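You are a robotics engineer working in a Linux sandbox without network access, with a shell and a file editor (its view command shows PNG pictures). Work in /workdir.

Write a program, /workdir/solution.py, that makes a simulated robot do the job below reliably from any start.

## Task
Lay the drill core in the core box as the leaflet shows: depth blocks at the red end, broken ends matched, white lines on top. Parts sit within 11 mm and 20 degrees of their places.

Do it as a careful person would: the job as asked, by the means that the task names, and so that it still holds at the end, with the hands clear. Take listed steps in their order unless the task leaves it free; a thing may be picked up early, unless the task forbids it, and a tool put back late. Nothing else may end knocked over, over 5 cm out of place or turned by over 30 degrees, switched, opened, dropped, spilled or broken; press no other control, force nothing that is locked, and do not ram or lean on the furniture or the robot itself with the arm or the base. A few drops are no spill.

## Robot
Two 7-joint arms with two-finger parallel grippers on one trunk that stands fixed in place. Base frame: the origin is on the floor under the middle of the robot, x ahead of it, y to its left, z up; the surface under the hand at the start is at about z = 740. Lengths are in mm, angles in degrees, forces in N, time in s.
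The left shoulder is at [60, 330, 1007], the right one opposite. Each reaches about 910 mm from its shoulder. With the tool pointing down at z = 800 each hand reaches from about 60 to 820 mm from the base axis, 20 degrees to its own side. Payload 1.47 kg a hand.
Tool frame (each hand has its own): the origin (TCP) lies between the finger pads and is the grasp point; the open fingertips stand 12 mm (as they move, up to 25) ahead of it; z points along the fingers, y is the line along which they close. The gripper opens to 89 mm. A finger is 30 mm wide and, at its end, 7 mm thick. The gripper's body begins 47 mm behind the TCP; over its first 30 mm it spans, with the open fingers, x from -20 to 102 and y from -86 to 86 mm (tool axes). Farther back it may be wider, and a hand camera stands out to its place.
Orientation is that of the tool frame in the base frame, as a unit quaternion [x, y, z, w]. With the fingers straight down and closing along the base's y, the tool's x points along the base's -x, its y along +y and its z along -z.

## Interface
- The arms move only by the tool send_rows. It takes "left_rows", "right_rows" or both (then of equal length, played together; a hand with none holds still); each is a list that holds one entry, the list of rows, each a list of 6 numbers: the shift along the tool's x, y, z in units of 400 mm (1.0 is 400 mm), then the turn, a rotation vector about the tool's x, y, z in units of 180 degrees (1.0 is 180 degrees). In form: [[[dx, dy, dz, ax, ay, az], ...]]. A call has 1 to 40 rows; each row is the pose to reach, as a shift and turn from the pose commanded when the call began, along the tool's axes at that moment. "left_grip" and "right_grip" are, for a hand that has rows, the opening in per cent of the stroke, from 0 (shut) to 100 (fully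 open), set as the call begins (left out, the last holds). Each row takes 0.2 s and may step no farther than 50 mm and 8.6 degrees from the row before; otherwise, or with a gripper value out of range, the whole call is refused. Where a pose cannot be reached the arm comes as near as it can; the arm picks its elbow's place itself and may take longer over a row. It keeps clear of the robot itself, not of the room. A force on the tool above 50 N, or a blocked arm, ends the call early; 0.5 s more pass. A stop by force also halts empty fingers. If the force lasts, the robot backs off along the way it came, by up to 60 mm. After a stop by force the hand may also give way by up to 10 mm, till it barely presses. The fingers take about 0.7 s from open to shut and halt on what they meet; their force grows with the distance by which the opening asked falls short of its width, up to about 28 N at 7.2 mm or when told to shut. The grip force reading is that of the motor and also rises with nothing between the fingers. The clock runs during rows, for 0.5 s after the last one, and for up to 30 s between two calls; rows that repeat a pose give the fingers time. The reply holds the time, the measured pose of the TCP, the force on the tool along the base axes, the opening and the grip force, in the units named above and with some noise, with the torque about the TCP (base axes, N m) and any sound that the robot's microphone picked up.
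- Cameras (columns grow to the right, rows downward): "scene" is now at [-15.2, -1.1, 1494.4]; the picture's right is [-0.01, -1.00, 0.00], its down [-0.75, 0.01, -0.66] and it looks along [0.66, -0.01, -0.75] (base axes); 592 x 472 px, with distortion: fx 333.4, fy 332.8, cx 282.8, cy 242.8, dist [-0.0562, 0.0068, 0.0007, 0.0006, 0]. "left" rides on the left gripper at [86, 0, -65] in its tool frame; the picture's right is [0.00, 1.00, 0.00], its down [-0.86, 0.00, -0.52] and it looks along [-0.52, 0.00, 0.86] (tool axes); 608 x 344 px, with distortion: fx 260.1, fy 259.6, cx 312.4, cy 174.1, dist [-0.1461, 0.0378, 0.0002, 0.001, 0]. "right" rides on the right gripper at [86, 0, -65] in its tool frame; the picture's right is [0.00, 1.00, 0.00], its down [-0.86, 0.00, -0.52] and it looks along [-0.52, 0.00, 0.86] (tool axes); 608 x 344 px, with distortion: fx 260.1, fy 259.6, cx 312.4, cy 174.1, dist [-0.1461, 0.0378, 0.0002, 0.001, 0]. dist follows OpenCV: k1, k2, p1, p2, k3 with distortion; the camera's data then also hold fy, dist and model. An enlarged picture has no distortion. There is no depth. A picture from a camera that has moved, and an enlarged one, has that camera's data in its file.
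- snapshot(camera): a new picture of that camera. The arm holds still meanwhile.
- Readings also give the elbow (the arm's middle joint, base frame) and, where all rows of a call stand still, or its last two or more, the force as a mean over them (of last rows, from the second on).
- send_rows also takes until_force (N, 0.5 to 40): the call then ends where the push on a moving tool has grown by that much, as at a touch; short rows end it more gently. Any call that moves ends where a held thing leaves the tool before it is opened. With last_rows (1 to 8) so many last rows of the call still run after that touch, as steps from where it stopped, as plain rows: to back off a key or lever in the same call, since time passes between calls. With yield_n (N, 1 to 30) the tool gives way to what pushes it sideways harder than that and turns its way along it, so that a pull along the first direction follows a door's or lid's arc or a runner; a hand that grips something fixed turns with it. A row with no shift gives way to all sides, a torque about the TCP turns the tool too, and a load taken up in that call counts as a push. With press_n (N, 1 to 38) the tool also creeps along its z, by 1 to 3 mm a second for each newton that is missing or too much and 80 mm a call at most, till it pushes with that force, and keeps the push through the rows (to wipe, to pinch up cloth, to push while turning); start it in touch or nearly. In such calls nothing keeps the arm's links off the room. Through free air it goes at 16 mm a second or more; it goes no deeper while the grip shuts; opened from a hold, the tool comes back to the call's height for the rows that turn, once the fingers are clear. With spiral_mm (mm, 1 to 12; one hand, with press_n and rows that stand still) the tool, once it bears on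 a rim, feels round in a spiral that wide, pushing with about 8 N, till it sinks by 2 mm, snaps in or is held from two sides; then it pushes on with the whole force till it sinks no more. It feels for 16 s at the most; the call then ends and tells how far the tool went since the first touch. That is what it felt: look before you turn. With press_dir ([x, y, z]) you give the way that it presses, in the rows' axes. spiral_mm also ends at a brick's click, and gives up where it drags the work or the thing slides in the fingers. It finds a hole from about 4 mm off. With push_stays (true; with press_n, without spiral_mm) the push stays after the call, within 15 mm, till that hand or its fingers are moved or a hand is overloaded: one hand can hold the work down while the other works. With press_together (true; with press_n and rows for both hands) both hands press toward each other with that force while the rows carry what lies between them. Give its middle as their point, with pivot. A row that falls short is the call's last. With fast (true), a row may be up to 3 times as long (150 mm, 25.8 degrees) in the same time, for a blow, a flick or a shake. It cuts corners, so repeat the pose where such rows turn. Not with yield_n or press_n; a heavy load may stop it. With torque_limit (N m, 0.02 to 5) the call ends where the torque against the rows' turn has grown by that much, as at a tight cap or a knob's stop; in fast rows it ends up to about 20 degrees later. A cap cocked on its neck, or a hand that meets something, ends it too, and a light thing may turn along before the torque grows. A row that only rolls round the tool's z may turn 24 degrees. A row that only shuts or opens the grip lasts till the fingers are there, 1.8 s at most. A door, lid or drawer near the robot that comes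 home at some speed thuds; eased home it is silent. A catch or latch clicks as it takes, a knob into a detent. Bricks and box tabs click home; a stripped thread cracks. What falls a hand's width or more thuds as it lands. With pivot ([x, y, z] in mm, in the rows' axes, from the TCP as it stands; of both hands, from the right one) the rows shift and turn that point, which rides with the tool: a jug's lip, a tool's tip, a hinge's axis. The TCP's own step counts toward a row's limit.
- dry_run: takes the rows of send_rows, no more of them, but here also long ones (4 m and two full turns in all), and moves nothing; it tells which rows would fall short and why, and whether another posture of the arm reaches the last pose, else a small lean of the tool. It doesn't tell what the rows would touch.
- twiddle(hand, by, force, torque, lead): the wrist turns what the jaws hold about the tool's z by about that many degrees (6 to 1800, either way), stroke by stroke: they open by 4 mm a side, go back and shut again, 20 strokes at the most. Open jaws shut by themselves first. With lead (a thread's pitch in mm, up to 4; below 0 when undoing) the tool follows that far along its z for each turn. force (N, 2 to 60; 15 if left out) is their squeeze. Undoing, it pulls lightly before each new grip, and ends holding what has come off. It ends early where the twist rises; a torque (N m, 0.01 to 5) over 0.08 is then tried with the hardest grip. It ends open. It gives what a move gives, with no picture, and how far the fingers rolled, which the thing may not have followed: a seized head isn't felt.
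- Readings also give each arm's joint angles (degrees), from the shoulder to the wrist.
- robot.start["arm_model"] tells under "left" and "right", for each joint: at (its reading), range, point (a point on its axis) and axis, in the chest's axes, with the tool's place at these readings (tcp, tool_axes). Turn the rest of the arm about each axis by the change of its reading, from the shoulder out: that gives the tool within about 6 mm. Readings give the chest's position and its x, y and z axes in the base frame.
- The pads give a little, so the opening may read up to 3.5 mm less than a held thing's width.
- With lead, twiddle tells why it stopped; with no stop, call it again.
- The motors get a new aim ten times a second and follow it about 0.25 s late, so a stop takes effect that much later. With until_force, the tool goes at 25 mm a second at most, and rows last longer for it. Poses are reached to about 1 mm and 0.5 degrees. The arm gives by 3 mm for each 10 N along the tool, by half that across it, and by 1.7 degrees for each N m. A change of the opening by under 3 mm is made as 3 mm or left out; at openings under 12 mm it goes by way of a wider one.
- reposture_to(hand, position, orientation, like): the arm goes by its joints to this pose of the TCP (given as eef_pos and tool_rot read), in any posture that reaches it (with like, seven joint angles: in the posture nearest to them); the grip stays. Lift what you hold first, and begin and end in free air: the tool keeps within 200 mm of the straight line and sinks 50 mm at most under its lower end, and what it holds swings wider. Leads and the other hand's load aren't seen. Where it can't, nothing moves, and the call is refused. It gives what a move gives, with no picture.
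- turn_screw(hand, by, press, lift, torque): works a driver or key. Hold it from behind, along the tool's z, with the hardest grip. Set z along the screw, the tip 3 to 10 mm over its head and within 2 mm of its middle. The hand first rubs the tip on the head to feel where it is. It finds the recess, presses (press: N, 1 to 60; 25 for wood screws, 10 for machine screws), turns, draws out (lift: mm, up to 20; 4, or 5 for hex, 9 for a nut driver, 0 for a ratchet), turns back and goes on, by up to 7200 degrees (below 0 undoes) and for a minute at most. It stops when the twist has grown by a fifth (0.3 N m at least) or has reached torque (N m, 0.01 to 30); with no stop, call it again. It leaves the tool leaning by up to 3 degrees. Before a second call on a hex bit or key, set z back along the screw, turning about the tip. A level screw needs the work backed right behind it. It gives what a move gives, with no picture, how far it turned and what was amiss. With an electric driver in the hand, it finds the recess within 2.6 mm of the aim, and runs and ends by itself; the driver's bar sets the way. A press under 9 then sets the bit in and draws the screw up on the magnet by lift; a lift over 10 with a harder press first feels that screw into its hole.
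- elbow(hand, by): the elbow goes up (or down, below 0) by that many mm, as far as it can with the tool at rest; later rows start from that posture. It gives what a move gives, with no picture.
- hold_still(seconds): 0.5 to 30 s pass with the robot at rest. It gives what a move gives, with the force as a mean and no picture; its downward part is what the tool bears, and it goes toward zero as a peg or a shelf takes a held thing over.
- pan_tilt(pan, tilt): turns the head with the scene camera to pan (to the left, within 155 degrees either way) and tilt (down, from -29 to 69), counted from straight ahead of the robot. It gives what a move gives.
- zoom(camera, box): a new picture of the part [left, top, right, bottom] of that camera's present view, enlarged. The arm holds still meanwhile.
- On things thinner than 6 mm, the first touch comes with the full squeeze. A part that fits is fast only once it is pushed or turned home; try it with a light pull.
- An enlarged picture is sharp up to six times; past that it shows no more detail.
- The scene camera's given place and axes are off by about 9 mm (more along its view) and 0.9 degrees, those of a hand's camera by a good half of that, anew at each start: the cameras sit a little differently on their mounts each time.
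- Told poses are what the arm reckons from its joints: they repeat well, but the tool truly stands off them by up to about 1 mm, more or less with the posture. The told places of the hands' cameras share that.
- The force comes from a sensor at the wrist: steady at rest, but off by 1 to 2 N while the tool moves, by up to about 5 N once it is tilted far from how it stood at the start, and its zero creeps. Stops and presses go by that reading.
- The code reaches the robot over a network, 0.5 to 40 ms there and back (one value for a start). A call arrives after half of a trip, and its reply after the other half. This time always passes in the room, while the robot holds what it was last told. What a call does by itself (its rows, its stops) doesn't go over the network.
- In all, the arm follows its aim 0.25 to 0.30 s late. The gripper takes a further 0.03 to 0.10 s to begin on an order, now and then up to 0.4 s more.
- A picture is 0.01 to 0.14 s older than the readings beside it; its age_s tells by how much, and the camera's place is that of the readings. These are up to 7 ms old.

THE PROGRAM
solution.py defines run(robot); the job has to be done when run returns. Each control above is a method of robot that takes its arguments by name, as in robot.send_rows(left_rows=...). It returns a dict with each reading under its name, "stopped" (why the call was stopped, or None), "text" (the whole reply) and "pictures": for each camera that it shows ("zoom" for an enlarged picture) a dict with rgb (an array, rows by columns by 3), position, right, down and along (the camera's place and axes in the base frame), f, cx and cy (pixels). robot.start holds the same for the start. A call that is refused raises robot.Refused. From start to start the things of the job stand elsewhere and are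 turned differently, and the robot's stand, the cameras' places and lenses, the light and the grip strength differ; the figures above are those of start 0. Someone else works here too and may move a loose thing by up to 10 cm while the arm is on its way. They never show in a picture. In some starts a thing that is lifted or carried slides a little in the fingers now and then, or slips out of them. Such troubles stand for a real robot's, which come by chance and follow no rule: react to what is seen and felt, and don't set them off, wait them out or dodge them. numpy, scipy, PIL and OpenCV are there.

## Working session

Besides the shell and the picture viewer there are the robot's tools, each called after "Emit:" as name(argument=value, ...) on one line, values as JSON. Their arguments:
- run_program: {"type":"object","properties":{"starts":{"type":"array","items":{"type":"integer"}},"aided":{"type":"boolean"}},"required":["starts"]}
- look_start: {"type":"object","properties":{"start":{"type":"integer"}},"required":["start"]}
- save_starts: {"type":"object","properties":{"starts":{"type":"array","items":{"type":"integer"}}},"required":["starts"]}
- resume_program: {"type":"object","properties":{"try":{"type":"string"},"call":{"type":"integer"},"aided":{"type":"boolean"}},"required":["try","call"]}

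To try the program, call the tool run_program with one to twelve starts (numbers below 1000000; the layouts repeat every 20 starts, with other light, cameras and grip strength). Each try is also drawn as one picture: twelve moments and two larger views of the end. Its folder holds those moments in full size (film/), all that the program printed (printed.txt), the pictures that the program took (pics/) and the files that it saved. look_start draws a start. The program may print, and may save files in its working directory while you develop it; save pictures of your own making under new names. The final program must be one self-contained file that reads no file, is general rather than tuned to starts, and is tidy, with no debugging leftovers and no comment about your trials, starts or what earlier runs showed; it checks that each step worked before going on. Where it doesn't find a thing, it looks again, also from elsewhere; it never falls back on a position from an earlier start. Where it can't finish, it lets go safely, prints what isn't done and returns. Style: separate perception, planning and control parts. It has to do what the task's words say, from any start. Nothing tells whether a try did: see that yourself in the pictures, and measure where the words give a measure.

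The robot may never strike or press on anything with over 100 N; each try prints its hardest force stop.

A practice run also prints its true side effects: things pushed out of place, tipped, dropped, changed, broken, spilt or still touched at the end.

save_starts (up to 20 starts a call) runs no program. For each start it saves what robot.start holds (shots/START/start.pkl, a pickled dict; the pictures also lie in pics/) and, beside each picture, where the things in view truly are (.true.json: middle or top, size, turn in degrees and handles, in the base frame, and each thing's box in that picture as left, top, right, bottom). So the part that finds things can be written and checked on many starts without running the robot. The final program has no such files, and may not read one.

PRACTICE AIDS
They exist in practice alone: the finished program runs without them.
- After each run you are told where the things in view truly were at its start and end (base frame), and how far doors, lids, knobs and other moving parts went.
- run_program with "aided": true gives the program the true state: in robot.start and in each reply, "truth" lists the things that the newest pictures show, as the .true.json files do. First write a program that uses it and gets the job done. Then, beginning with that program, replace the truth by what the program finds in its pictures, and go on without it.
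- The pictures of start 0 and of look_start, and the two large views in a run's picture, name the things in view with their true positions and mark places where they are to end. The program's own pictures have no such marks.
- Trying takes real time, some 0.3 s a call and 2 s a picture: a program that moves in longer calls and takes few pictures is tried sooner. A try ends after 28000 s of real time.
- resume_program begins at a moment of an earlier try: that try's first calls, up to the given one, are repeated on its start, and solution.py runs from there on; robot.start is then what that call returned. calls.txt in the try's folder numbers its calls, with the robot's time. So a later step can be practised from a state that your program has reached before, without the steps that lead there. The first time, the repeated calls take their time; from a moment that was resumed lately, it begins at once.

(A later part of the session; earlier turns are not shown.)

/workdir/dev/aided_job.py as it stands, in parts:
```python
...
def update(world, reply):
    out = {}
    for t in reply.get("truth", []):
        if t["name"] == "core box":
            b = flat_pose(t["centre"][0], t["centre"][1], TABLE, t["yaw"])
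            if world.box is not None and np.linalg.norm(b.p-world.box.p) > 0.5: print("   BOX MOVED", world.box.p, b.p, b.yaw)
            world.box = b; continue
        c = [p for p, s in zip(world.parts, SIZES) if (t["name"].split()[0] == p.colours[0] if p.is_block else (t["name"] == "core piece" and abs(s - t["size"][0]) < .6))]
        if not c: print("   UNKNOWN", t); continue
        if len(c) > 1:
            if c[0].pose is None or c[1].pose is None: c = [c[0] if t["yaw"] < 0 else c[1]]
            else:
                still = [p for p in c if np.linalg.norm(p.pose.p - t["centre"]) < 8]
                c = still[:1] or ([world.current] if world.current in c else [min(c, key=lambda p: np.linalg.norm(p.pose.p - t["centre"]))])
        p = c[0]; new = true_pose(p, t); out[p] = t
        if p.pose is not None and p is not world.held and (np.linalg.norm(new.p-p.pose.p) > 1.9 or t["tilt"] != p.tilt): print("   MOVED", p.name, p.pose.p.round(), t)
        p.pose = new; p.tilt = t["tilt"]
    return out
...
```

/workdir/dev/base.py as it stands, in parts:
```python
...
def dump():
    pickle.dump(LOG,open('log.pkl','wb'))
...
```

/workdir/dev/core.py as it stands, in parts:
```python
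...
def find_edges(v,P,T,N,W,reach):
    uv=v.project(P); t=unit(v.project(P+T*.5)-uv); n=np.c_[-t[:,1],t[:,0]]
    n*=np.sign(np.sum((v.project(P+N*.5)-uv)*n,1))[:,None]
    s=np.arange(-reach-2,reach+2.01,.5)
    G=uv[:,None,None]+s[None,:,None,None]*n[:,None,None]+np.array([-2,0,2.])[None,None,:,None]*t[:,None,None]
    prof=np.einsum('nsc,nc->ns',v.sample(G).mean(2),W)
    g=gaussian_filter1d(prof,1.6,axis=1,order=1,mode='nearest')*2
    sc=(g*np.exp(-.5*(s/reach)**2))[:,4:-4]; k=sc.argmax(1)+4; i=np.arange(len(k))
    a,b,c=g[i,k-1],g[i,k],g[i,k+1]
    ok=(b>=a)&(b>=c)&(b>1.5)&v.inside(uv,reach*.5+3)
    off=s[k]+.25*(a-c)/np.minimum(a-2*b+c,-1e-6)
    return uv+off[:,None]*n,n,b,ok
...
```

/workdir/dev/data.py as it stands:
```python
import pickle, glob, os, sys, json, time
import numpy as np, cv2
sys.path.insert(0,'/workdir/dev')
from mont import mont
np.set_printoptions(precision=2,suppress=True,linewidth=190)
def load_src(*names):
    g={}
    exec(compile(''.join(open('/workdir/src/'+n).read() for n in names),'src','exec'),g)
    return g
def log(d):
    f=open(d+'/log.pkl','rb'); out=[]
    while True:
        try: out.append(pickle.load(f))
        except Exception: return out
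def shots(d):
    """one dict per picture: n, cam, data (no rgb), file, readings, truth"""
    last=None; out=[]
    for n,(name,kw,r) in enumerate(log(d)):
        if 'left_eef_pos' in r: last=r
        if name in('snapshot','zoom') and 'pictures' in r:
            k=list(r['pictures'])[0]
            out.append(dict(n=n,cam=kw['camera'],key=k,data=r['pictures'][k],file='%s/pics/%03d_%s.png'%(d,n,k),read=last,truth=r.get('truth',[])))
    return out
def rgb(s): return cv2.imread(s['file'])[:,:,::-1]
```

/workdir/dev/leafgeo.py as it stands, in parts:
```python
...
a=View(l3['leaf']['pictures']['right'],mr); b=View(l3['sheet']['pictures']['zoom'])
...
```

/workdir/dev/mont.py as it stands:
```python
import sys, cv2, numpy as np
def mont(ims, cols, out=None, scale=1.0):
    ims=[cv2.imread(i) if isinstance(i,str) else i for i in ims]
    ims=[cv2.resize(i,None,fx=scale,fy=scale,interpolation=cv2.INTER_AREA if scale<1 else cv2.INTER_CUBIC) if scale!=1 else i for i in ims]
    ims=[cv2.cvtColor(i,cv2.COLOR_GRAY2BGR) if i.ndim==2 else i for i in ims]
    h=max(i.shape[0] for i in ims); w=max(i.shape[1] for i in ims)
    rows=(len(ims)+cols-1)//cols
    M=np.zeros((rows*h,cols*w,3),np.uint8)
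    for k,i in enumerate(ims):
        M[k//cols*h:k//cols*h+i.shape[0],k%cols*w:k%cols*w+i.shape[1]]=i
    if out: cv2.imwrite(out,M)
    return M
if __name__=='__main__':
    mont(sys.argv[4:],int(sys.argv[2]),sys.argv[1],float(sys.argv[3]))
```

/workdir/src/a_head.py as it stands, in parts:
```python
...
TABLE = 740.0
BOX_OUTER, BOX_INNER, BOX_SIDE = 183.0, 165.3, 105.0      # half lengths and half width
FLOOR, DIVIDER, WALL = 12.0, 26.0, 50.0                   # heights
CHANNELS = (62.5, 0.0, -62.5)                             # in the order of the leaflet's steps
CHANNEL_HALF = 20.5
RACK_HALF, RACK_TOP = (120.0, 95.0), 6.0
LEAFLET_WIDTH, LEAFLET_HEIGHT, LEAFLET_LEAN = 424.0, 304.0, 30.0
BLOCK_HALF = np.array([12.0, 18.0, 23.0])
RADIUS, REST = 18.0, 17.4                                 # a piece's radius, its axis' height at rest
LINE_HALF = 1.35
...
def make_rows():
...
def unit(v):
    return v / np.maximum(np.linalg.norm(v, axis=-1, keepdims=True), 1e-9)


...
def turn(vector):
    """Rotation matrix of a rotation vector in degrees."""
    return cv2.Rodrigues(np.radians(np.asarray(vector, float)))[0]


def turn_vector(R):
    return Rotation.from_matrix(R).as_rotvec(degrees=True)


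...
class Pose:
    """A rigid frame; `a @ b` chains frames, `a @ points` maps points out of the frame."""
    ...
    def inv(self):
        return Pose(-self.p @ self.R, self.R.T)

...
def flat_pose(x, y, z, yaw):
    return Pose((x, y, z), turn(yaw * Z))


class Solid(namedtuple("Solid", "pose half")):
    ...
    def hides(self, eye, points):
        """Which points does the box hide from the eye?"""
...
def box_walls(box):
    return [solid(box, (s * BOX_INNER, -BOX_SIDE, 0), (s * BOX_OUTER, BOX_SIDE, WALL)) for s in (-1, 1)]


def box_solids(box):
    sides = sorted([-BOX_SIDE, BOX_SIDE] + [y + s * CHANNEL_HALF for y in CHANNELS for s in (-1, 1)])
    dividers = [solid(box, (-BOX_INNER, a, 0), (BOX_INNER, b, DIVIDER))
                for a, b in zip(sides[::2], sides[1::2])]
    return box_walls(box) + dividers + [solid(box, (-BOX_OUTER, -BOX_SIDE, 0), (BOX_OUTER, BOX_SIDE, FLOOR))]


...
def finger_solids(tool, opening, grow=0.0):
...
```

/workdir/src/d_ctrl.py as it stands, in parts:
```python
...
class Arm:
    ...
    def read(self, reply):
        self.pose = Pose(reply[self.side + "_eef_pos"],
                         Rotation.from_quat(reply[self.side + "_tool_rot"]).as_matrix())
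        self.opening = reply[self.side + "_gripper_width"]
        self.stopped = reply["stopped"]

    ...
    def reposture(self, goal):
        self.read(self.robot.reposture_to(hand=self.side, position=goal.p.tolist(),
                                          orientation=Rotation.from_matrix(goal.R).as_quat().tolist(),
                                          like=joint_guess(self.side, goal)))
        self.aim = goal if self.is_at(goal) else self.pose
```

```bash
cd /workdir && cat dev/leafgeo.py; python - <<'E'
import sys,glob; sys.path.insert(0,'dev')
from mont import mont
fs=[glob.glob(d+'/pics/*_zoom.png')[0] for d in ('runs/008_start6','runs/008_start10','runs/008_start13','runs/008_start17') if glob.glob(d+'/pics/*_zoom.png')]
mont(fs,2,'v/a.png')
E
```

```text
import sys; sys.path.insert(0,'dev')
from core import *
from mont import mont
m=np.load('dev/mount0.npy')
l3=dict(pickle.load(open('runs/003_start0/log.pkl','rb')))
l4=[r for t,r in pickle.load(open('runs/004_start0/log.pkl','rb')) if t=='box']
mr=np.array([.2,.7,12,.43,.16,-.4]); ml=np.array([-3.3,-2.2,.3,-.4,.2,-.6])
a=View(l3['leaf']['pictures']['right'],mr); b=View(l3['sheet']['pictures']['zoom'])
A=np.array([[1411-1216,992-952],[1692-1216,992-952],[1697-1216,1194-952],[1411-1216,1196-952]],float)
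B=np.array([[1751-1216,423],[1289-1216,443],[1254-1216,90],[1759-1216,71]],float)
def corners(x):
    P=np.array([[0,-x[4]/2,0],[0,x[4]/2,0],[x[5]*np.sin(np.radians(x[3])),x[4]/2,x[5]*np.cos(np.radians(x[3]))],[x[5]*np.sin(np.radians(x[3])),-x[4]/2,x[5]*np.cos(np.radians(x[3]))]])
    return P@Rz(x[2]).T+[x[0],x[1],742]
def res(x):
    b.set_mount(x[6:]); return np.r_[(a.project(corners(x))-A).ravel(),(b.project(corners(x))-B).ravel()/2,x[6:]/[6,6,10,.6,.6,.6]]
x=least_squares(res,np.r_[780,0,0,30,400,280,np.zeros(6)]).x; print(x,res(x)); print(corners(x))
# floor height: profile on divider side face
v=View(list(l4[2]['pictures'].values())[0],m[6:]); R=Rz(-102.42); o=np.array([618.14,-36.16,740])
ims=[]
for r in (l4[3],l4[9],l4[2]):
    v=View(list(r['pictures'].values())[0],m[6:] if r['side']=='right' else m[:6])
    Y,Z=np.meshgrid(np.arange(-110,110,.25),np.arange(55,-5,-.25))
    im=v.sample(v.project(np.stack([Y*0+165.5,Y,Z],-1)@R.T+o))[:,:,::-1].clip(0,170)*1.5
    im=im.astype(np.uint8).copy()
    for z in range(0,51,2): cv2.line(im,(430,int((55-z)*4)),(440+(10 if z%10==0 else 0),int((55-z)*4)),(0,255,255),1)
    ims.append(im)
for k in ('right_rack','left_rack'):
    v=View(list(l3[k]['pictures'].values())[0],mr if k[0]=='r' else ml)
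    c,yaw=((568,-377),-89) if k[0]=='r' else ((604,362),-94)
    X,Y=np.meshgrid(np.arange(-147,147,1/3),np.arange(110,-110,-1/3))
    im=(255*(v.sample(v.project(np.stack([X,Y,X*0+8],-1)@Rz(yaw).T+[*c,740]))[:,:,::-1]/255)**.6).astype(np.uint8).copy()
    for y in range(-100,101,10): cv2.line(im,(436,int((110-y)*3)),(446,int((110-y)*3)),(0,255,255),1)
    for xx in range(-140,141,10): cv2.line(im,(int((147+xx)*3),225),(int((147+xx)*3),230+(10 if xx%50==0 else 0)),(0,255,255),1)
    ims.append(im)
cv2.imwrite('v/a.png',np.hstack([np.vstack(ims[:3])[:660],ims[3]]))
```

View /workdir/v/a.png

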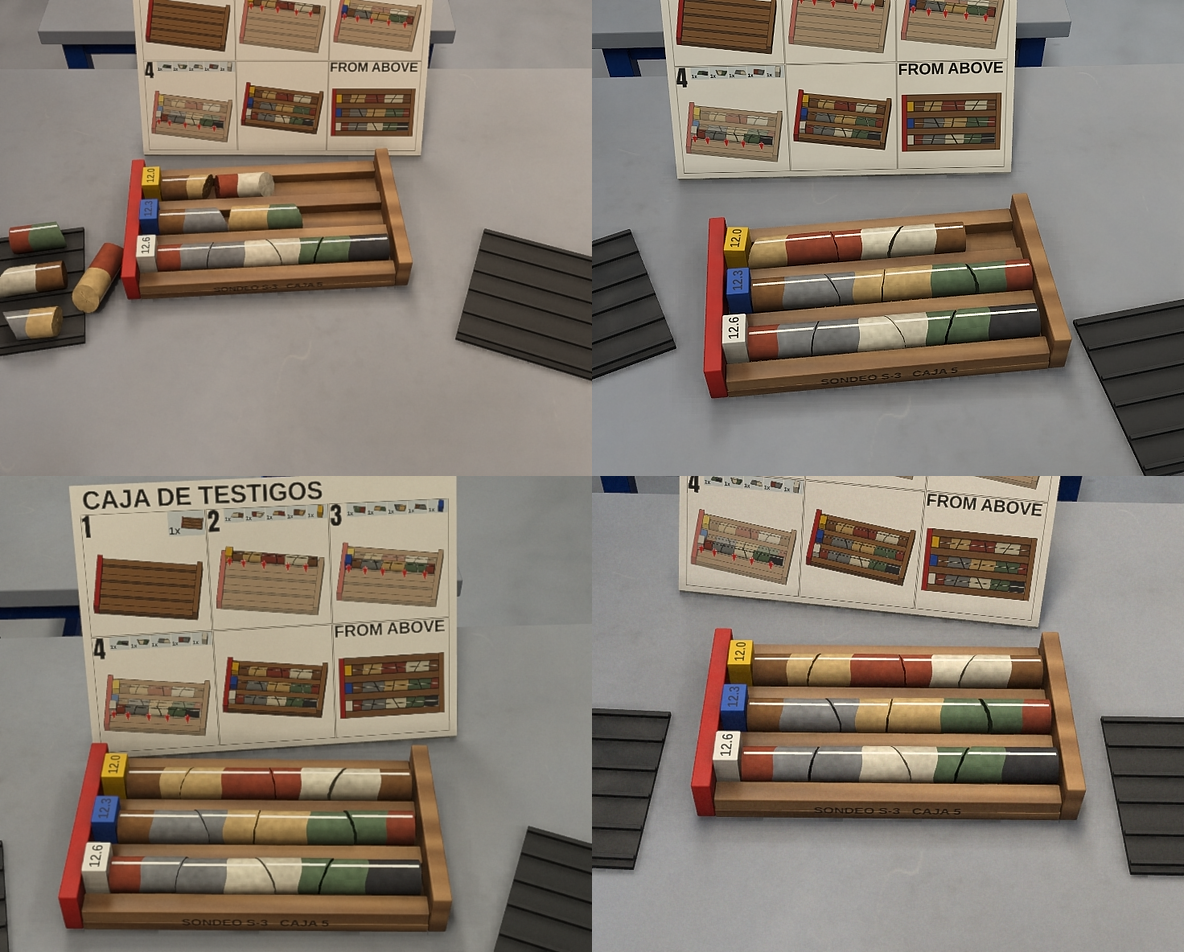

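```bash
cd /workdir && cat > src/b1_edges.py <<'E'
# ======================================================================================
# Perception: pictures, and the fit of a thing's outline to their edges
# ======================================================================================
class Camera:
    """What is learnt about a camera: its error on the mount and its colour cast."""

    def __init__(self):
        self.mount, self.cast = Pose(), np.zeros(2)


class Picture:
    """A picture with its camera's place, and the solids that are known to block its view."""

    def __init__(self, data, camera, blinds=()):
        self.rgb, self.camera, self.blinds = np.array(data["rgb"], np.float32), camera, list(blinds)
        axes = np.array([data["right"], data["down"], data["along"]], float).T
        self.told = Pose(data["position"], Rotation.from_matrix(axes).as_matrix())
        self.focal = np.array([data["f"], data.get("fy", data["f"])], float)
        self.centre = np.array([data["cx"], data["cy"]], float) - 0.5
        self.lens = np.array(data.get("dist", np.zeros(5)), float)
        self.size = np.array(self.rgb.shape[1::-1])
        self.maps = {}

    @property
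    def eye(self):
        return self.told @ self.camera.mount.p

    def project(self, points):
        q = (self.told @ self.camera.mount).inv @ points
        depth = np.maximum(q[..., 2], 1.0)
        x, y = q[..., 0] / depth, q[..., 1] / depth
        k1, k2, p1, p2, k3 = self.lens
        r2 = np.minimum(x * x + y * y, 9.0)
        k = 1 + r2 * (k1 + r2 * (k2 + r2 * k3))
        return np.stack([x * k + 2 * p1 * x * y + p2 * (r2 + 2 * x * x),
                         y * k + 2 * p2 * x * y + p1 * (r2 + 2 * y * y)], -1) * self.focal + self.centre

    def frames(self, pixels, margin=0.0):
        return ((pixels > margin) & (pixels < self.size - 1 - margin)).all(-1)

    def shows(self, points, blinds=(), margin=3.0):
        seen = self.frames(self.project(points), margin)
        for blind in self.blinds + list(blinds):
            seen &= ~blind.hides(self.eye, points)
        return seen


def sample(image, pixels):
    """The image's values at any array of pixel places."""
    flat = pixels.reshape(-1, 2).astype(np.float32)
    padded = np.resize(flat, (len(flat) // 1024 + 1, 1024, 2))
    values = cv2.remap(image, padded, None, cv2.INTER_LINEAR, borderMode=cv2.BORDER_REPLICATE)
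    return values.reshape((-1,) + image.shape[2:])[:len(flat)].reshape(pixels.shape[:-1] + image.shape[2:])


# Points on a thing's edges, in its frame.  Going `inward` over the edge the picture's colour
# changes along `contrast`; where that is zero, any change will do.
Outline = namedtuple("Outline", "points tangents inward contrast")
ANY, BRIGHTER = np.zeros(3), unit(np.ones(3))
WOODY, REDDER = unit(np.array([1.0, 0.3, -0.9])), unit(np.array([1.0, -1.0, 0.0]))


def line(start, end, count, inward, contrast=ANY):
    points = np.linspace(start, end, count)
    return Outline(points, *(np.broadcast_to(v, points.shape)
                             for v in (unit(points[-1] - points[0]), inward, contrast)))


def joined(outlines):
    return Outline(*map(np.concatenate, zip(*outlines)))


def box_outline(eye):
    edges = []
    for s in (-1, 1):
        for y, inward in ((CHANNEL_HALF, 1), (CHANNELS[0] - CHANNEL_HALF, -1),
                          (CHANNELS[0] + CHANNEL_HALF, 1), (BOX_SIDE, -1)):
            edges.append(line((-155, s * y, DIVIDER), (155, s * y, DIVIDER), 22, s * inward * Y, WOODY))
        paint = REDDER if s < 0 else WOODY
        for x, inward in ((BOX_OUTER, -1), (BOX_INNER, 1)):
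            edges.append(line((s * x, -98, WALL), (s * x, 98, WALL), 25, s * inward * X, paint))
        for t in (-1, 1):
            edges.append(line((s * 170, t * BOX_SIDE, WALL), (s * 178, t * BOX_SIDE, WALL), 3, -t * Y, paint))
    return joined(edges)


def rack_outline(eye):
    (a, b), z = RACK_HALF, RACK_TOP
    return joined([line((-a + 5, s * b, z), (a - 5, s * b, z), 25, -s * Y, -BRIGHTER) for s in (-1, 1)]
                  + [line((s * a, -b + 5, z), (s * a, b - 5, z), 20, -s * X, -BRIGHTER) for s in (-1, 1)])


def leaflet_outline(eye):
    a, top = LEAFLET_WIDTH / 2, LEAFLET_HEIGHT * LEAFLET_UP
    return joined([line(s * a * Y + 0.04 * top, s * a * Y + 0.96 * top, 25, -s * Y) for s in (-1, 1)]
                  + [line(k * top - 0.97 * a * Y, k * top + 0.97 * a * Y, 30, (1 - 2 * k) * top) for k in (0, 1)])


def block_outline(eye):
    edges, facing = [], np.sign(eye) * (np.abs(eye) > BLOCK_HALF + 0.05 * np.linalg.norm(eye))
    for along, a, b in ((0, 1, 2), (1, 2, 0), (2, 0, 1)):
        for sa, sb in itertools.product((-1, 1), (-1, 1)):
            if facing[a] == sa or facing[b] == sb:
                corner = (sa * np.eye(3)[a] + sb * np.eye(3)[b]) * BLOCK_HALF
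                way = np.eye(3)[along] * (BLOCK_HALF[along] - 2.5)
                edges.append(line(corner - way, corner + way, int(BLOCK_HALF[along] / 2), -unit(corner)))
    return joined(edges)


def on_mantle(x, angle):
    return np.stack(np.broadcast_arrays(x, RADIUS * np.sin(angle), RADIUS * np.cos(angle)), -1)


def end_at(part, end, angle):
    return (2 * end - 1) * part.half[0] + part.slopes[end] * RADIUS * np.sin(angle)


def seam_at(part, angle):
    middle, a, b = part.seam
    return middle + SEAM_SLANT * np.sin(angle) + a * np.sin(3 * angle) + b * np.cos(3 * angle)


def piece_outline(part, eye):
    """The rims, the colour change, the two flanks and the white line, as far as they face the eye."""
    def facing(points):
        return np.sum(unit(eye - points) * unit(points * (0, 1, 1)), -1)

    def ring(x_at, contrast, keep):
        points = on_mantle(x_at(angles), angles)
        tangents = unit(on_mantle(x_at(angles + 0.01), angles + 0.01) - points)
        keep = keep | (facing(points) > 0.25)
        return Outline(points[keep], tangents[keep], *(np.tile(v, (keep.sum(), 1)) for v in (X, contrast)))

    angles = np.radians(np.arange(12.0, 350.0, 8.0))
    edges = [ring(lambda a: seam_at(part, a), unit(np.subtract(*(PAINTS[c] for c in part.colours[::-1]))), False)]
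    for end, s in enumerate((-1, 1)):
        normal = s * unit(np.array([1.0, -part.slopes[end], 0.0]))
        edges.append(ring(lambda a: end_at(part, end, a), ANY, unit(eye - s * part.half[0] * X) @ normal > 0.2))
    toward = np.arctan2(eye[1], eye[2])
    spread = np.arccos(RADIUS / max(np.hypot(eye[1], eye[2]), RADIUS + 1))
    for s in (-1, 1):
        flank, stripe = toward + s * spread, s * LINE_HALF / RADIUS
        for angle, inward, contrast in ((flank, -on_mantle(0, flank), ANY), (stripe, -s * Y, BRIGHTER)):
            edge = line(on_mantle(end_at(part, 0, angle) + 4, angle), on_mantle(end_at(part, 1, angle) - 4, angle),
                        16, unit(inward), contrast)
            if contrast is ANY or facing(edge.points).mean() > 0.3:
                edges.append(edge)
    return joined(edges)


def outline_of(part):
    return block_outline if part.is_block else lambda eye: piece_outline(part, eye)


Edges = namedtuple("Edges", "points pixels normals found")


def find_edges(picture, outline, pose, reach, blinds):
    """Search across each visible point of an outline for the picture's edge."""
    shape = outline(pose.inv @ picture.eye)
    seen = picture.shows(pose @ shape.points, blinds)
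    points, tangents, inward, contrast = (a[seen] for a in shape)
    pixels, ahead, inside = picture.project(pose @ np.array([points, points + tangents, points + inward]))
    along = unit(ahead - pixels)
    normals = along[:, ::-1] * (-1, 1)
    normals *= np.where(np.sum((inside - pixels) * normals, -1) < 0, -1, 1)[:, None]
    steps = np.arange(-reach - 2, reach + 2.1, 0.5)
    across = pixels[:, None] + steps[:, None] * normals[:, None]
    profiles = sum(sample(picture.rgb, across + k * along[:, None]) for k in (-1.5, 0, 1.5)) / 3
    change = gaussian_filter1d(profiles, 1.6, axis=1, order=1, mode="nearest")
    change /= np.sqrt(profiles.mean((1, 2)) + 20.0)[:, None, None]
    strength = np.where(contrast.any(1)[:, None], np.einsum("nsc,nc->ns", change, contrast),
                        np.linalg.norm(change, axis=2))
    before, here, after = strength[:, 2:-4], strength[:, 3:-3], strength[:, 4:-2]
    peaks = np.where((here >= before) & (here > after), here, 0.0)
    best = np.arange(len(points)), (peaks * np.exp(-0.5 * (steps[3:-3] / reach) ** 2)).argmax(1)
    bend = np.minimum(before[best] - 2 * here[best] + after[best], -1e-6)
    shift = steps[3:-3][best[1]] + np.clip(0.25 * (before[best] - after[best]) / bend, -0.5, 0.5)
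    return Edges(points, pixels + shift[:, None] * normals, normals, peaks[best] > 0.12)


def nudge(step):
    return Pose(step[:3], turn(step[3:]))


Fit = namedtuple("Fit", "pose support count")


def fit(pictures, outline, pose, spread, reaches=(7, 4, 2), blinds=(), mount_spread=None):
    """Move a thing until its outline lies on the pictures' edges.

    `spread` tells how far it may be off, as shifts and turns in its own frame.  With
    `mount_spread`, the mount of the pictures' camera is corrected as well.  The support of the
    fit is the share of the visible outline that has an edge under it.
    """
    camera, mount = pictures[0].camera, pictures[0].camera.mount
    spreads = np.array(spread if mount_spread is None else [*spread, *mount_spread], float)

    def place(x):
        if mount_spread is not None:
            camera.mount = mount @ nudge(x[6:] * spreads[6:])
        return pose @ nudge(x[:6] * spreads[:6])

    def errors(x):
        now = place(x)
        return np.concatenate([np.sum((picture.project(now @ e.points) - e.pixels) * e.normals, -1)
                               for picture, e in zip(pictures, edges)])

    x = np.zeros(len(spreads))
    for reach in reaches:
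        edges = [find_edges(picture, outline, place(x), reach, blinds) for picture in pictures]
        found = np.concatenate([e.found for e in edges])
        error = errors(x)
        slopes = np.stack([(errors(x + d) - error) / 1e-3 for d in 1e-3 * np.eye(len(x))], 1)
        start = x
        for softness in np.geomspace(reach / 2, reach / 4, 6):
            left = error + slopes @ (x - start)
            weighted = slopes.T * (found / (1 + (left / softness) ** 2) / EDGE_NOISE ** 2)
            x = x - np.linalg.solve(weighted @ slopes + np.eye(len(x)), weighted @ left + x)
    support = found * np.exp(-0.5 * (errors(x) / 0.8) ** 2)
    return Fit(place(x), support.sum() / max(len(support), 1), len(support))


EDGE_NOISE = 2.0
SEAM_SLANT = 2.1
LEAFLET_UP = turn(LEAFLET_LEAN * Y) @ Z
PAINTS = {"red": (180, 70, 45), "brown": (190, 120, 60), "tan": (235, 200, 130), "cream": (240, 230, 200),
          "grey": (160, 155, 155), "green": (110, 135, 85), "black": (60, 55, 55)}


E
cat > dev/t_cal.py <<'E'
from data import *
globals().update(load_src('a_head.py','b1_edges.py'))
def tool(s): 
    r=s['read']; return Pose(r[s['cam']+'_eef_pos'],Rotation.from_quat(r[s['cam']+'_tool_rot']).as_matrix()), r[s['cam']+'_gripper_width']
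def pic(s,cams):
    return Picture(dict(s['data'],rgb=rgb(s)),cams[s['cam']],finger_solids(*tool(s),2.0) if s['cam']!='scene' else ())
RUNS=sorted(glob.glob('runs/00[678]_start*'))
def true_box(S):
    t=[t for t in S[0]['truth'] if t['name']=='core box'][0]; return flat_pose(*t['centre'][:2],TABLE,t['yaw'])
if __name__=='__main__':
  out={}
  rng=np.random.default_rng(0)
  for d in RUNS:
    S=shots(d); cams={k:Camera() for k in('left','right','scene')}; B=true_box(S); line_=d[5:]
    for side in('left','right'):
        P=[pic(s,cams) for s in S if s['cam']==side][:4]
        t0=time.time()
        b0=B@nudge(rng.normal(size=6)*[2,2,0,0,0,.5])
        f=fit(P,box_outline,b0,(10,10,.7,.1,.1,2),(14,10,7,4,2,2),box_walls(b0),(5,5,10,.8,.8,.8))
        e=B.inv@f.pose; m=cams[side].mount
        line_+=' | %.2f %s %s %s'%(f.support,np.r_[e.p,e.yaw].round(1),m.p.round(1),turn_vector(m.R).round(1))
        out[d,side]=(m.p,m.R,f.pose.p,f.pose.R)
    print(line_,'%.2f'%(time.time()-t0))
  pickle.dump(out,open('dev/cal.pkl','wb'))
E
python dev/t_cal.py; ls runs/008_start13/pics | tail -5
```

```text
328_right.png
330_scene.json
330_scene.png
331_zoom.json
331_zoom.png[ WARN:0@0.389] global loadsave.cpp:275 findDecoder imread_('runs/006_start0/pics/008_left.png'): can't open/read file: check file path/integrity
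Traceback (most recent call last):
  File "/workdir/dev/t_cal.py", line 16, in <module>
    P=[pic(s,cams) for s in S if s['cam']==side][:4]
       ~~~^^^^^^^^
  File "/workdir/dev/t_cal.py", line 6, in pic
    return Picture(dict(s['data'],rgb=rgb(s)),cams[s['cam']],finger_solids(*tool(s),2.0) if s['cam']!='scene' else ())
                                      ~~~^^^
  File "/workdir/dev/data.py", line 24, in rgb
    def rgb(s): return cv2.imread(s['file'])[:,:,::-1]
                       ~~~~~~~~~~~~~~~~~~~~~^^^^^^^^^^
TypeError: 'NoneType' object is not subscriptable
```

```bash
cd /workdir && ls src dev && python - <<'E'
import re
s=open('dev/data.py').read()
s=s.replace("    return out\ndef rgb","    fs=[f for f in sorted(glob.glob(d+'/pics/*.png'),key=lambda f:int(os.path.basename(f).split('_')[0])) if not os.path.basename(f).startswith('000')]\n    for s,f in zip(out,fs):\n        assert f.endswith(s['key']+'.png'),(f,s['key']); s['file']=f\n    return out[:len(fs)]\ndef rgb")
open('dev/data.py','w').write(s)
E
head -12 runs/008_start13/calls.txt | cut -c1-150; python dev/t_cal.py
```

```text
dev:
aided_job.py
base.py
boxgeo.py
core.py
data.py
kin.py
leaf.py
leafgeo.py
logger.py
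mont.py
mount0.npy
piecefit.py
piecegeo.py
t_cal.py
zoomchk.py

src:
a_head.py
b1_edges.py
c_plan.py
d_ctrl.py
1 1.8 s reposture_to
2 3.8 s send_rows
3 6.4 s reposture_to
4 8.3 s send_rows
5 8.4 s snapshot
6 12.3 s send_rows
7 12.3 s snapshot
8 16.1 s send_rows
9 16.1 s snapshot
10 20.1 s send_rows
11 20.1 s snapshot
12 25.2 s send_rows
006_start0 | 0.94 [-0.6 -0.7 -0.2  0. ] [-3.  -2.4 -0.1] [-0.4 -0.   0.1] | 0.95 [-0.7  0.8 -0.5  0.1] [ 0.2  1.  11.6] [ 0.5  0.1 -0.5] 0.08
007_start1 | 0.94 [-0.9  1.3  0.1 -0.2] [ 4.2 -2.5 -1.9] [-0.4 -0.1  0.7] | 0.90 [-0.6 -1.1 -0.6  0.2] [ 2.3  3.6 -7.6] [0.5 0.2 0.4] 0.08
007_start3 | 0.94 [-1.   0.3 -0.6  0.3] [-5.8 -0.4 -8.8] [-0.8  0.3 -0.3] | 0.94 [-1.5  1.3 -0.7  0.3] [-1.5 -2.5  1.3] [-0.1 -0.1 -0.1] 0.08
007_start5 | 0.94 [ 1.5 -1.4 -0.4 -0.4] [  1.7  -1.9 -12.8] [-0.4 -0.   0.4] | 0.93 [ 0.2 -0.5 -0.3 -0.2] [ 0.1 -5.5 -5.5] [ 0.5 -0.2 -0.3] 0.08
007_start7 | 0.93 [-1.7 -0.7 -0.4  0. ] [-2.   2.6  6.7] [0.1 0.2 0.1] | 0.93 [ 0.4  0.8 -0.6  0. ] [ 3.   1.4 -4.3] [ 0.3 -0.2  0.3] 0.08
008_start10 | 0.94 [-0.   0.5 -0.1  0.1] [ 2.8  1.5 -0.3] [-0.3  0.2  0.3] | 0.94 [-0.7 -0.2 -0.5  0.4] [-1.7  0.5 11.8] [ 0.2 -0.7  0. ] 0.08
008_start12 | 0.95 [-0.2  0.8 -0.3  0.1] [-1.9 -1.2 -3.7] [-0.1  0.1  0.2] | 0.95 [-0.1  0.9 -0.3  0.3] [ 0.8  0.3 -8.2] [ 0.6 -0.1 -0.4] 0.09
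008_start13 | 0.95 [ 1.9 -1.   0.  -0.5] [-2.1  6.  -5.3] [ 0.2 -0.1  0.5] | 0.93 [ 0.   0.4 -0.5 -0.2] [ 1.7 -2.7  6.9] [ 0.1 -0.1 -0.3] 0.08
008_start15 | 0.95 [ 1.   0.5 -0.1 -0.1] [2.8 3.1 5.1] [ 0.4 -0.3  0.1] | 0.95 [ 0.1  0.3 -0.6 -0. ] [-4.7  2.8 -1.2] [-0.3  0.2 -0.4] 0.08
008_start16 | 0.95 [ 0.2  1.5 -0.1 -0. ] [6.6 3.7 0.3] [0.1 0.4 0.1] | 0.93 [ 0.4 -0.1 -0.8  0. ] [ 1.7  0.7 -3.5] [-0.1 -0.1 -0.1] 0.08
008_start17 | 0.94 [ 1.1  0.5 -0.4 -0.3] [-2.3 -3.3 -4.2] [ 0.1  0.3 -0.1] | 0.95 [ 0.5 -0.3 -0.1 -0.3] [ 1.7 -0.3 -1.3] [-0.2 -0.   0.1] 0.09
008_start18 | 0.94 [-1.5 -0.5 -0.2 -0.5] [5.  0.1 6.6] [-0.1 -0.3  0.3] | 0.94 [ 0.   0.3 -0.6 -0. ] [ 3.   3.7 -5.4] [ 0.5 -0.1 -0.1] 0.08
008_start19 | 0.94 [-1.7 -0.6 -0.   0.1] [ 0.8 -1.3 -4. ] [-0.1  0.9  0.1] | 0.94 [-0.6  0.1 -0.5  0.1] [ 0.5 -0.3 -0.4] [ 0.3 -0.2  0.1] 0.09
008_start2 | 0.94 [ 0.5  0.7 -0.3 -0.5] [-5.7 -2.4 -0.4] [ 0.3 -0.  -0.5] | 0.96 [ 0.4  0.7 -0.4 -0.3] [-2.1  3.7 -9.5] [ 0.3 -0.1 -0.2] 0.09
008_start6 | 0.95 [-0.3  1.3 -0.3 -0.2] [-6.   1.9 -2. ] [ 0. -0. -0.] | 0.94 [-0.   0.7 -0.4 -0.3] [-0.6  1.   0. ] [ 0.5 -0.2  0.2] 0.08
```

```bash
cd /workdir && cat > dev/truth.py <<'E'
from data import *
SRC=('a_head.py','b1_edges.py')+tuple(n for n in ('b2_look.py',) if os.path.exists('/workdir/src/'+n))
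globals().update(load_src(*SRC))
SIZES = [None,72,100,87,85,None,92,71,101,71,None,74,95,81,97]
PARTS=[p for r in make_rows() for p in r]
def true_pose(part, t):
    pose = flat_pose(*t["centre"], t["yaw"])
    if not part.is_block:
        if abs(t["centre"][2]-764)<.5: pose.p[2]=763.5
        if abs(t["centre"][2]-769.5)<.6: pose.p[2]=769.4
        pose = pose @ Pose(X*RADIUS*(abs(part.slopes[0])-abs(part.slopes[1]))/2)
    return pose
def replay(d):
    known={}; tilt={}; box=None
    def update(truth):
        nonlocal box
        seen=set()
        for t in truth:
            if t['name']=='core box': box=flat_pose(*t['centre'][:2],TABLE,t['yaw']); continue
            c=[p for p,s in zip(PARTS,SIZES) if (t['name'].split()[0]==p.colours[0] if p.is_block else (t['name']=='core piece' and abs(s-t['size'][0])<.6))]
            if len(c)>1:
                if c[0] not in known or c[1] not in known: c=[c[0] if t['yaw']<0 else c[1]]
                else:
                    still=[p for p in c if np.linalg.norm(known[p].p-t['centre'])<8]
                    laid0=np.linalg.norm((box@c[0].place).p-known[c[0]].p)<15
                    c=still[:1] or [c[1] if laid0 else c[0]]
            known[c[0]]=true_pose(c[0],t); tilt[c[0]]=t['tilt']; seen.add(c[0])
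        return seen
    update(log(d)[0][2]['truth'])
    for s in shots(d):
        s['seen']=update(s['truth']); s['poses']=dict(known); s['tilt']=dict(tilt); s['box']=box
        yield s
def tool(s): 
    r=s['read']; return Pose(r[s['cam']+'_eef_pos'],Rotation.from_quat(r[s['cam']+'_tool_rot']).as_matrix()), r[s['cam']+'_gripper_width']
CAL=pickle.load(open('/workdir/dev/cal.pkl','rb'))
def cameras(d):
    cams={k:Camera() for k in('left','right','scene')}
    for k in('left','right'): cams[k].mount=Pose(*CAL[d,k][:2])
    return cams
def pic(s,cams):
    return Picture(dict(s['data'],rgb=rgb(s)),cams[s['cam']],finger_solids(*tool(s),1.0) if s['cam']!='scene' else ())
RUNS=sorted(glob.glob('runs/00[678]_start*'))
def draw(P,items,scale=2,blinds=()):
    im=cv2.resize(P.rgb[:,:,::-1].astype(np.uint8),None,fx=scale,fy=scale,interpolation=cv2.INTER_CUBIC)
    for outline,pose in items:
        o=outline(pose.inv@P.eye); pts=pose@o.points; sh=P.shows(pts,blinds)
        for uv,k in zip(P.project(pts),sh):
            if P.frames(uv): cv2.circle(im,tuple(int(round(a)) for a in (uv+.5)*scale-.5),1,(0,255,0) if k else (255,0,0),-1)
    return im
def phase(s):
    """target part and phase of a hand shot"""
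    if s['cam']=='scene': return None,None
    T,w=tool(s)
    p=min(s['poses'],key=lambda p:np.linalg.norm((s['poses'][p].p-T.p)*[1,1,.3]))
    q=T.inv@s['poses'][p].p
    if np.linalg.norm((s['poses'][p].p-T.p)[:2])>25 or p not in s['seen']: return None,None
    return p,('held' if w<38 and np.linalg.norm(q)<50 else 'laid' if w<50 else 'hover')
E
cat > dev/t_fit.py <<'E'
from truth import *
import collections
rng=np.random.default_rng(1); R=collections.defaultdict(list); bad=[]
for d in RUNS:
    cams=cameras(d)
    for s in list(replay(d))[11:]:
        p,ph=phase(s)
        if p is None or s['tilt'][p]>1: continue
        P=pic(s,cams); T=s['poses'][p]
        blinds=box_solids(s['box']) if ph=='laid' else []
        off=rng.uniform(-1,1,6)*{'hover':[4,4,0,5,0,4],'held':[2,.5,3,5,1,1],'laid':[3,2,0,5,0,1]}[ph]
        sp={'hover':(6,6,.7,8,.5,5),'held':(3,.7,4,8,3,1),'laid':(4,2,.7,10,1,2)}[ph]
        if p.is_block and ph!='held': off[3]=0; sp=sp[:3]+(.5,)+sp[4:]
        if p.is_block and ph=='held': off[3]=0; sp=sp[:3]+(1,)+sp[4:]
        f=fit([P],outline_of(p),T@nudge(off),sp,(8,5,3,2),blinds)
        e=T.inv@f.pose; r=np.r_[e.p,turn_vector(e.R),f.support,f.count]
        R[ph,p.is_block].append(r)
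        if np.linalg.norm(e.p)>3.3 or np.abs(r[3:6]).max()>7: bad.append((d,s['n'],ph,p.name,r,P,f.pose,p,blinds))
for k,v in sorted(R.items()):
    v=np.array(v); print(k,len(v),'mean',v.mean(0),'\n      sd',v.std(0),'min support',np.sort(v[:,6])[:4])
for b in bad[:30]: print(b[:5])
ims=[draw(b[5],[(outline_of(b[7]),b[6])],2,b[8])[150:,400:850] for b in bad[:12]]
if ims: mont(ims,4,'v/a.png')
E
python dev/t_fit.py
```

```text
('held', False) 347 mean [  0.03   0.08   0.84  -0.02  -0.    -0.07   0.9  110.15] 
      sd [ 0.84  0.72  0.59  0.54  0.34  0.24  0.04 11.1 ] min support [0.57 0.62 0.74 0.75]
('held', True) 109 mean [-0.59 -0.07 -1.41 -0.02 -0.11  0.02  0.79 41.36] 
      sd [2.08 0.41 1.14 0.18 1.16 0.57 0.12 7.42] min support [0.43 0.46 0.49 0.5 ]
('hover', False) 184 mean [  0.06   0.03   0.17   0.05   0.    -0.19   0.91 130.04] 
      sd [ 0.83  0.91  0.15  1.49  0.07  0.61  0.07 10.23] min support [0.3  0.55 0.56 0.73]
('hover', True) 49 mean [-0.11  0.21 -0.17  0.    0.02 -0.17  0.74 59.73] 
      sd [0.96 0.86 0.06 0.02 0.09 0.77 0.06 6.13] min support [0.63 0.64 0.65 0.65]
('laid', False) 175 mean [ -0.04  -0.     0.11  -0.12  -0.07  -0.1    0.86 127.08] 
      sd [ 0.92  0.77  0.15  0.33  0.19  0.25  0.09 12.03] min support [0.54 0.59 0.59 0.63]
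('laid', True) 66 mean [-0.22 -0.03 -0.12 -0.01  0.11  0.04  0.79 53.61] 
      sd [ 0.85  0.76  0.06  0.05  0.2   0.43  0.08 10.87] min support [0.55 0.56 0.56 0.65]
('runs/006_start0', 47, 'held', 'yellow block', array([-2.78,  0.05, -3.19, -0.05, -1.76, -0.15,  0.79, 37.  ]))
('runs/006_start0', 141, 'held', 'blue block', array([ 3.35, -0.29, -2.06, -0.03,  1.8 ,  0.43,  0.87, 35.  ]))
('runs/006_start0', 157, 'held', 'blue block', array([-3.48, -0.32, -1.82, -0.06, -0.73, -0.42,  0.82, 34.  ]))
('runs/007_start1', 36, 'held', 'yellow block', array([ 2.97,  0.61, -2.13,  0.24,  1.55,  0.75,  0.88, 37.  ]))
('runs/007_start1', 189, 'held', 'tan-green piece', array([ -0.37,   0.69,   3.87,  -0.22,  -0.21,   0.18,   0.91, 115.  ]))
('runs/007_start1', 191, 'held', 'tan-green piece', array([ -1.29,   0.32,   4.82,   0.19,  -0.49,   0.14,   0.88, 120.  ]))
('runs/007_start1', 221, 'held', 'white block', array([-3.2 ,  0.91, -3.01, -0.24, -1.2 ,  0.64,  0.63, 48.  ]))
('runs/007_start1', 249, 'held', 'grey-cream piece', array([  1.12,   0.27,   4.27,   0.69,  -0.2 ,  -0.  ,   0.88, 113.  ]))
('runs/007_start1', 251, 'held', 'grey-cream piece', array([  0.64,   0.38,   4.36,   0.8 ,  -0.3 ,   0.21,   0.89, 113.  ]))
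('runs/007_start1', 282, 'held', 'green-black piece', array([ -0.83,   0.48,   3.32,  -0.53,  -0.53,   0.14,   0.88, 120.  ]))
('runs/007_start3', 36, 'held', 'yellow block', array([-3.38,  0.34, -0.65,  0.08, -0.31,  0.52,  0.67, 34.  ]))
('runs/007_start3', 77, 'hover', 'red-cream piece', array([  0.89,   1.3 ,   0.46,  11.67,  -0.06,  -6.83,   0.3 , 107.  ]))
('runs/007_start3', 111, 'held', 'blue block', array([ 1.43,  0.69, -2.9 , -0.01,  0.31, -0.83,  0.79, 50.  ]))
('runs/007_start3', 113, 'held', 'blue block', array([ 1.9 ,  0.77, -2.59,  0.02,  0.05, -0.4 ,  0.85, 51.  ]))
('runs/007_start5', 112, 'held', 'blue block', array([-3.32, -0.35, -1.61,  0.11, -0.35, -0.48,  0.89, 35.  ]))
('runs/007_start5', 114, 'held', 'blue block', array([-3.13,  0.13, -1.68,  0.02, -0.57, -0.04,  0.95, 35.  ]))
('runs/007_start7', 38, 'held', 'yellow block', array([-3.84, -0.7 , -1.34, -0.11, -0.13, -0.39,  0.92, 35.  ]))
('runs/007_start7', 129, 'held', 'blue block', array([ 3.28,  0.08, -1.38,  0.18,  1.43,  0.06,  0.77, 36.  ]))
('runs/007_start7', 146, 'held', 'blue block', array([-3.72, -0.41, -1.02,  0.04, -0.14, -0.63,  0.9 , 35.  ]))
('runs/007_start7', 200, 'hover', 'green-red piece', array([  1.9 ,  -1.89,   0.04, -11.34,  -0.1 ,  -0.36,   0.56, 135.  ]))
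('runs/007_start7', 234, 'held', 'white block', array([-3.76, -0.24, -1.21, -0.39, -0.31,  0.53,  0.79, 35.  ]))
('runs/007_start7', 236, 'held', 'white block', array([-3.11, -0.04, -1.13, -0.1 , -0.04, -0.39,  0.87, 35.  ]))
('runs/008_start12', 52, 'held', 'yellow block', array([-3.76, -0.04, -2.2 ,  0.21, -1.15, -0.55,  0.84, 35.  ]))
('runs/008_start12', 210, 'held', 'white block', array([-3.75,  0.02, -1.88,  0.09, -0.57, -0.22,  0.88, 34.  ]))
('runs/008_start13', 132, 'held', 'blue block', array([ 1.74,  0.32, -3.03, -0.13,  0.28, -0.65,  0.89, 48.  ]))
('runs/008_start13', 213, 'held', 'white block', array([ 2.29, -0.03,  3.18,  0.03, -5.15,  0.97,  0.49, 32.  ]))
('runs/008_start13', 215, 'held', 'white block', array([-1.86,  0.25, -3.27, -0.29, -1.03,  0.39,  0.71, 36.  ]))
('runs/008_start15', 66, 'hover', 'tan-red piece', array([  2.32,   4.4 ,  -0.  ,  11.71,   0.35,  -0.47,   0.55, 135.  ]))
('runs/008_start15', 123, 'held', 'blue block', array([ 1.16, -0.22, -3.28, -0.19, -0.16, -0.61,  0.85, 52.  ]))
('runs/008_start16', 116, 'held', 'blue block', array([ 1.31, -0.45, -3.05,  0.13, -0.01,  0.49,  0.85, 49.  ]))
```

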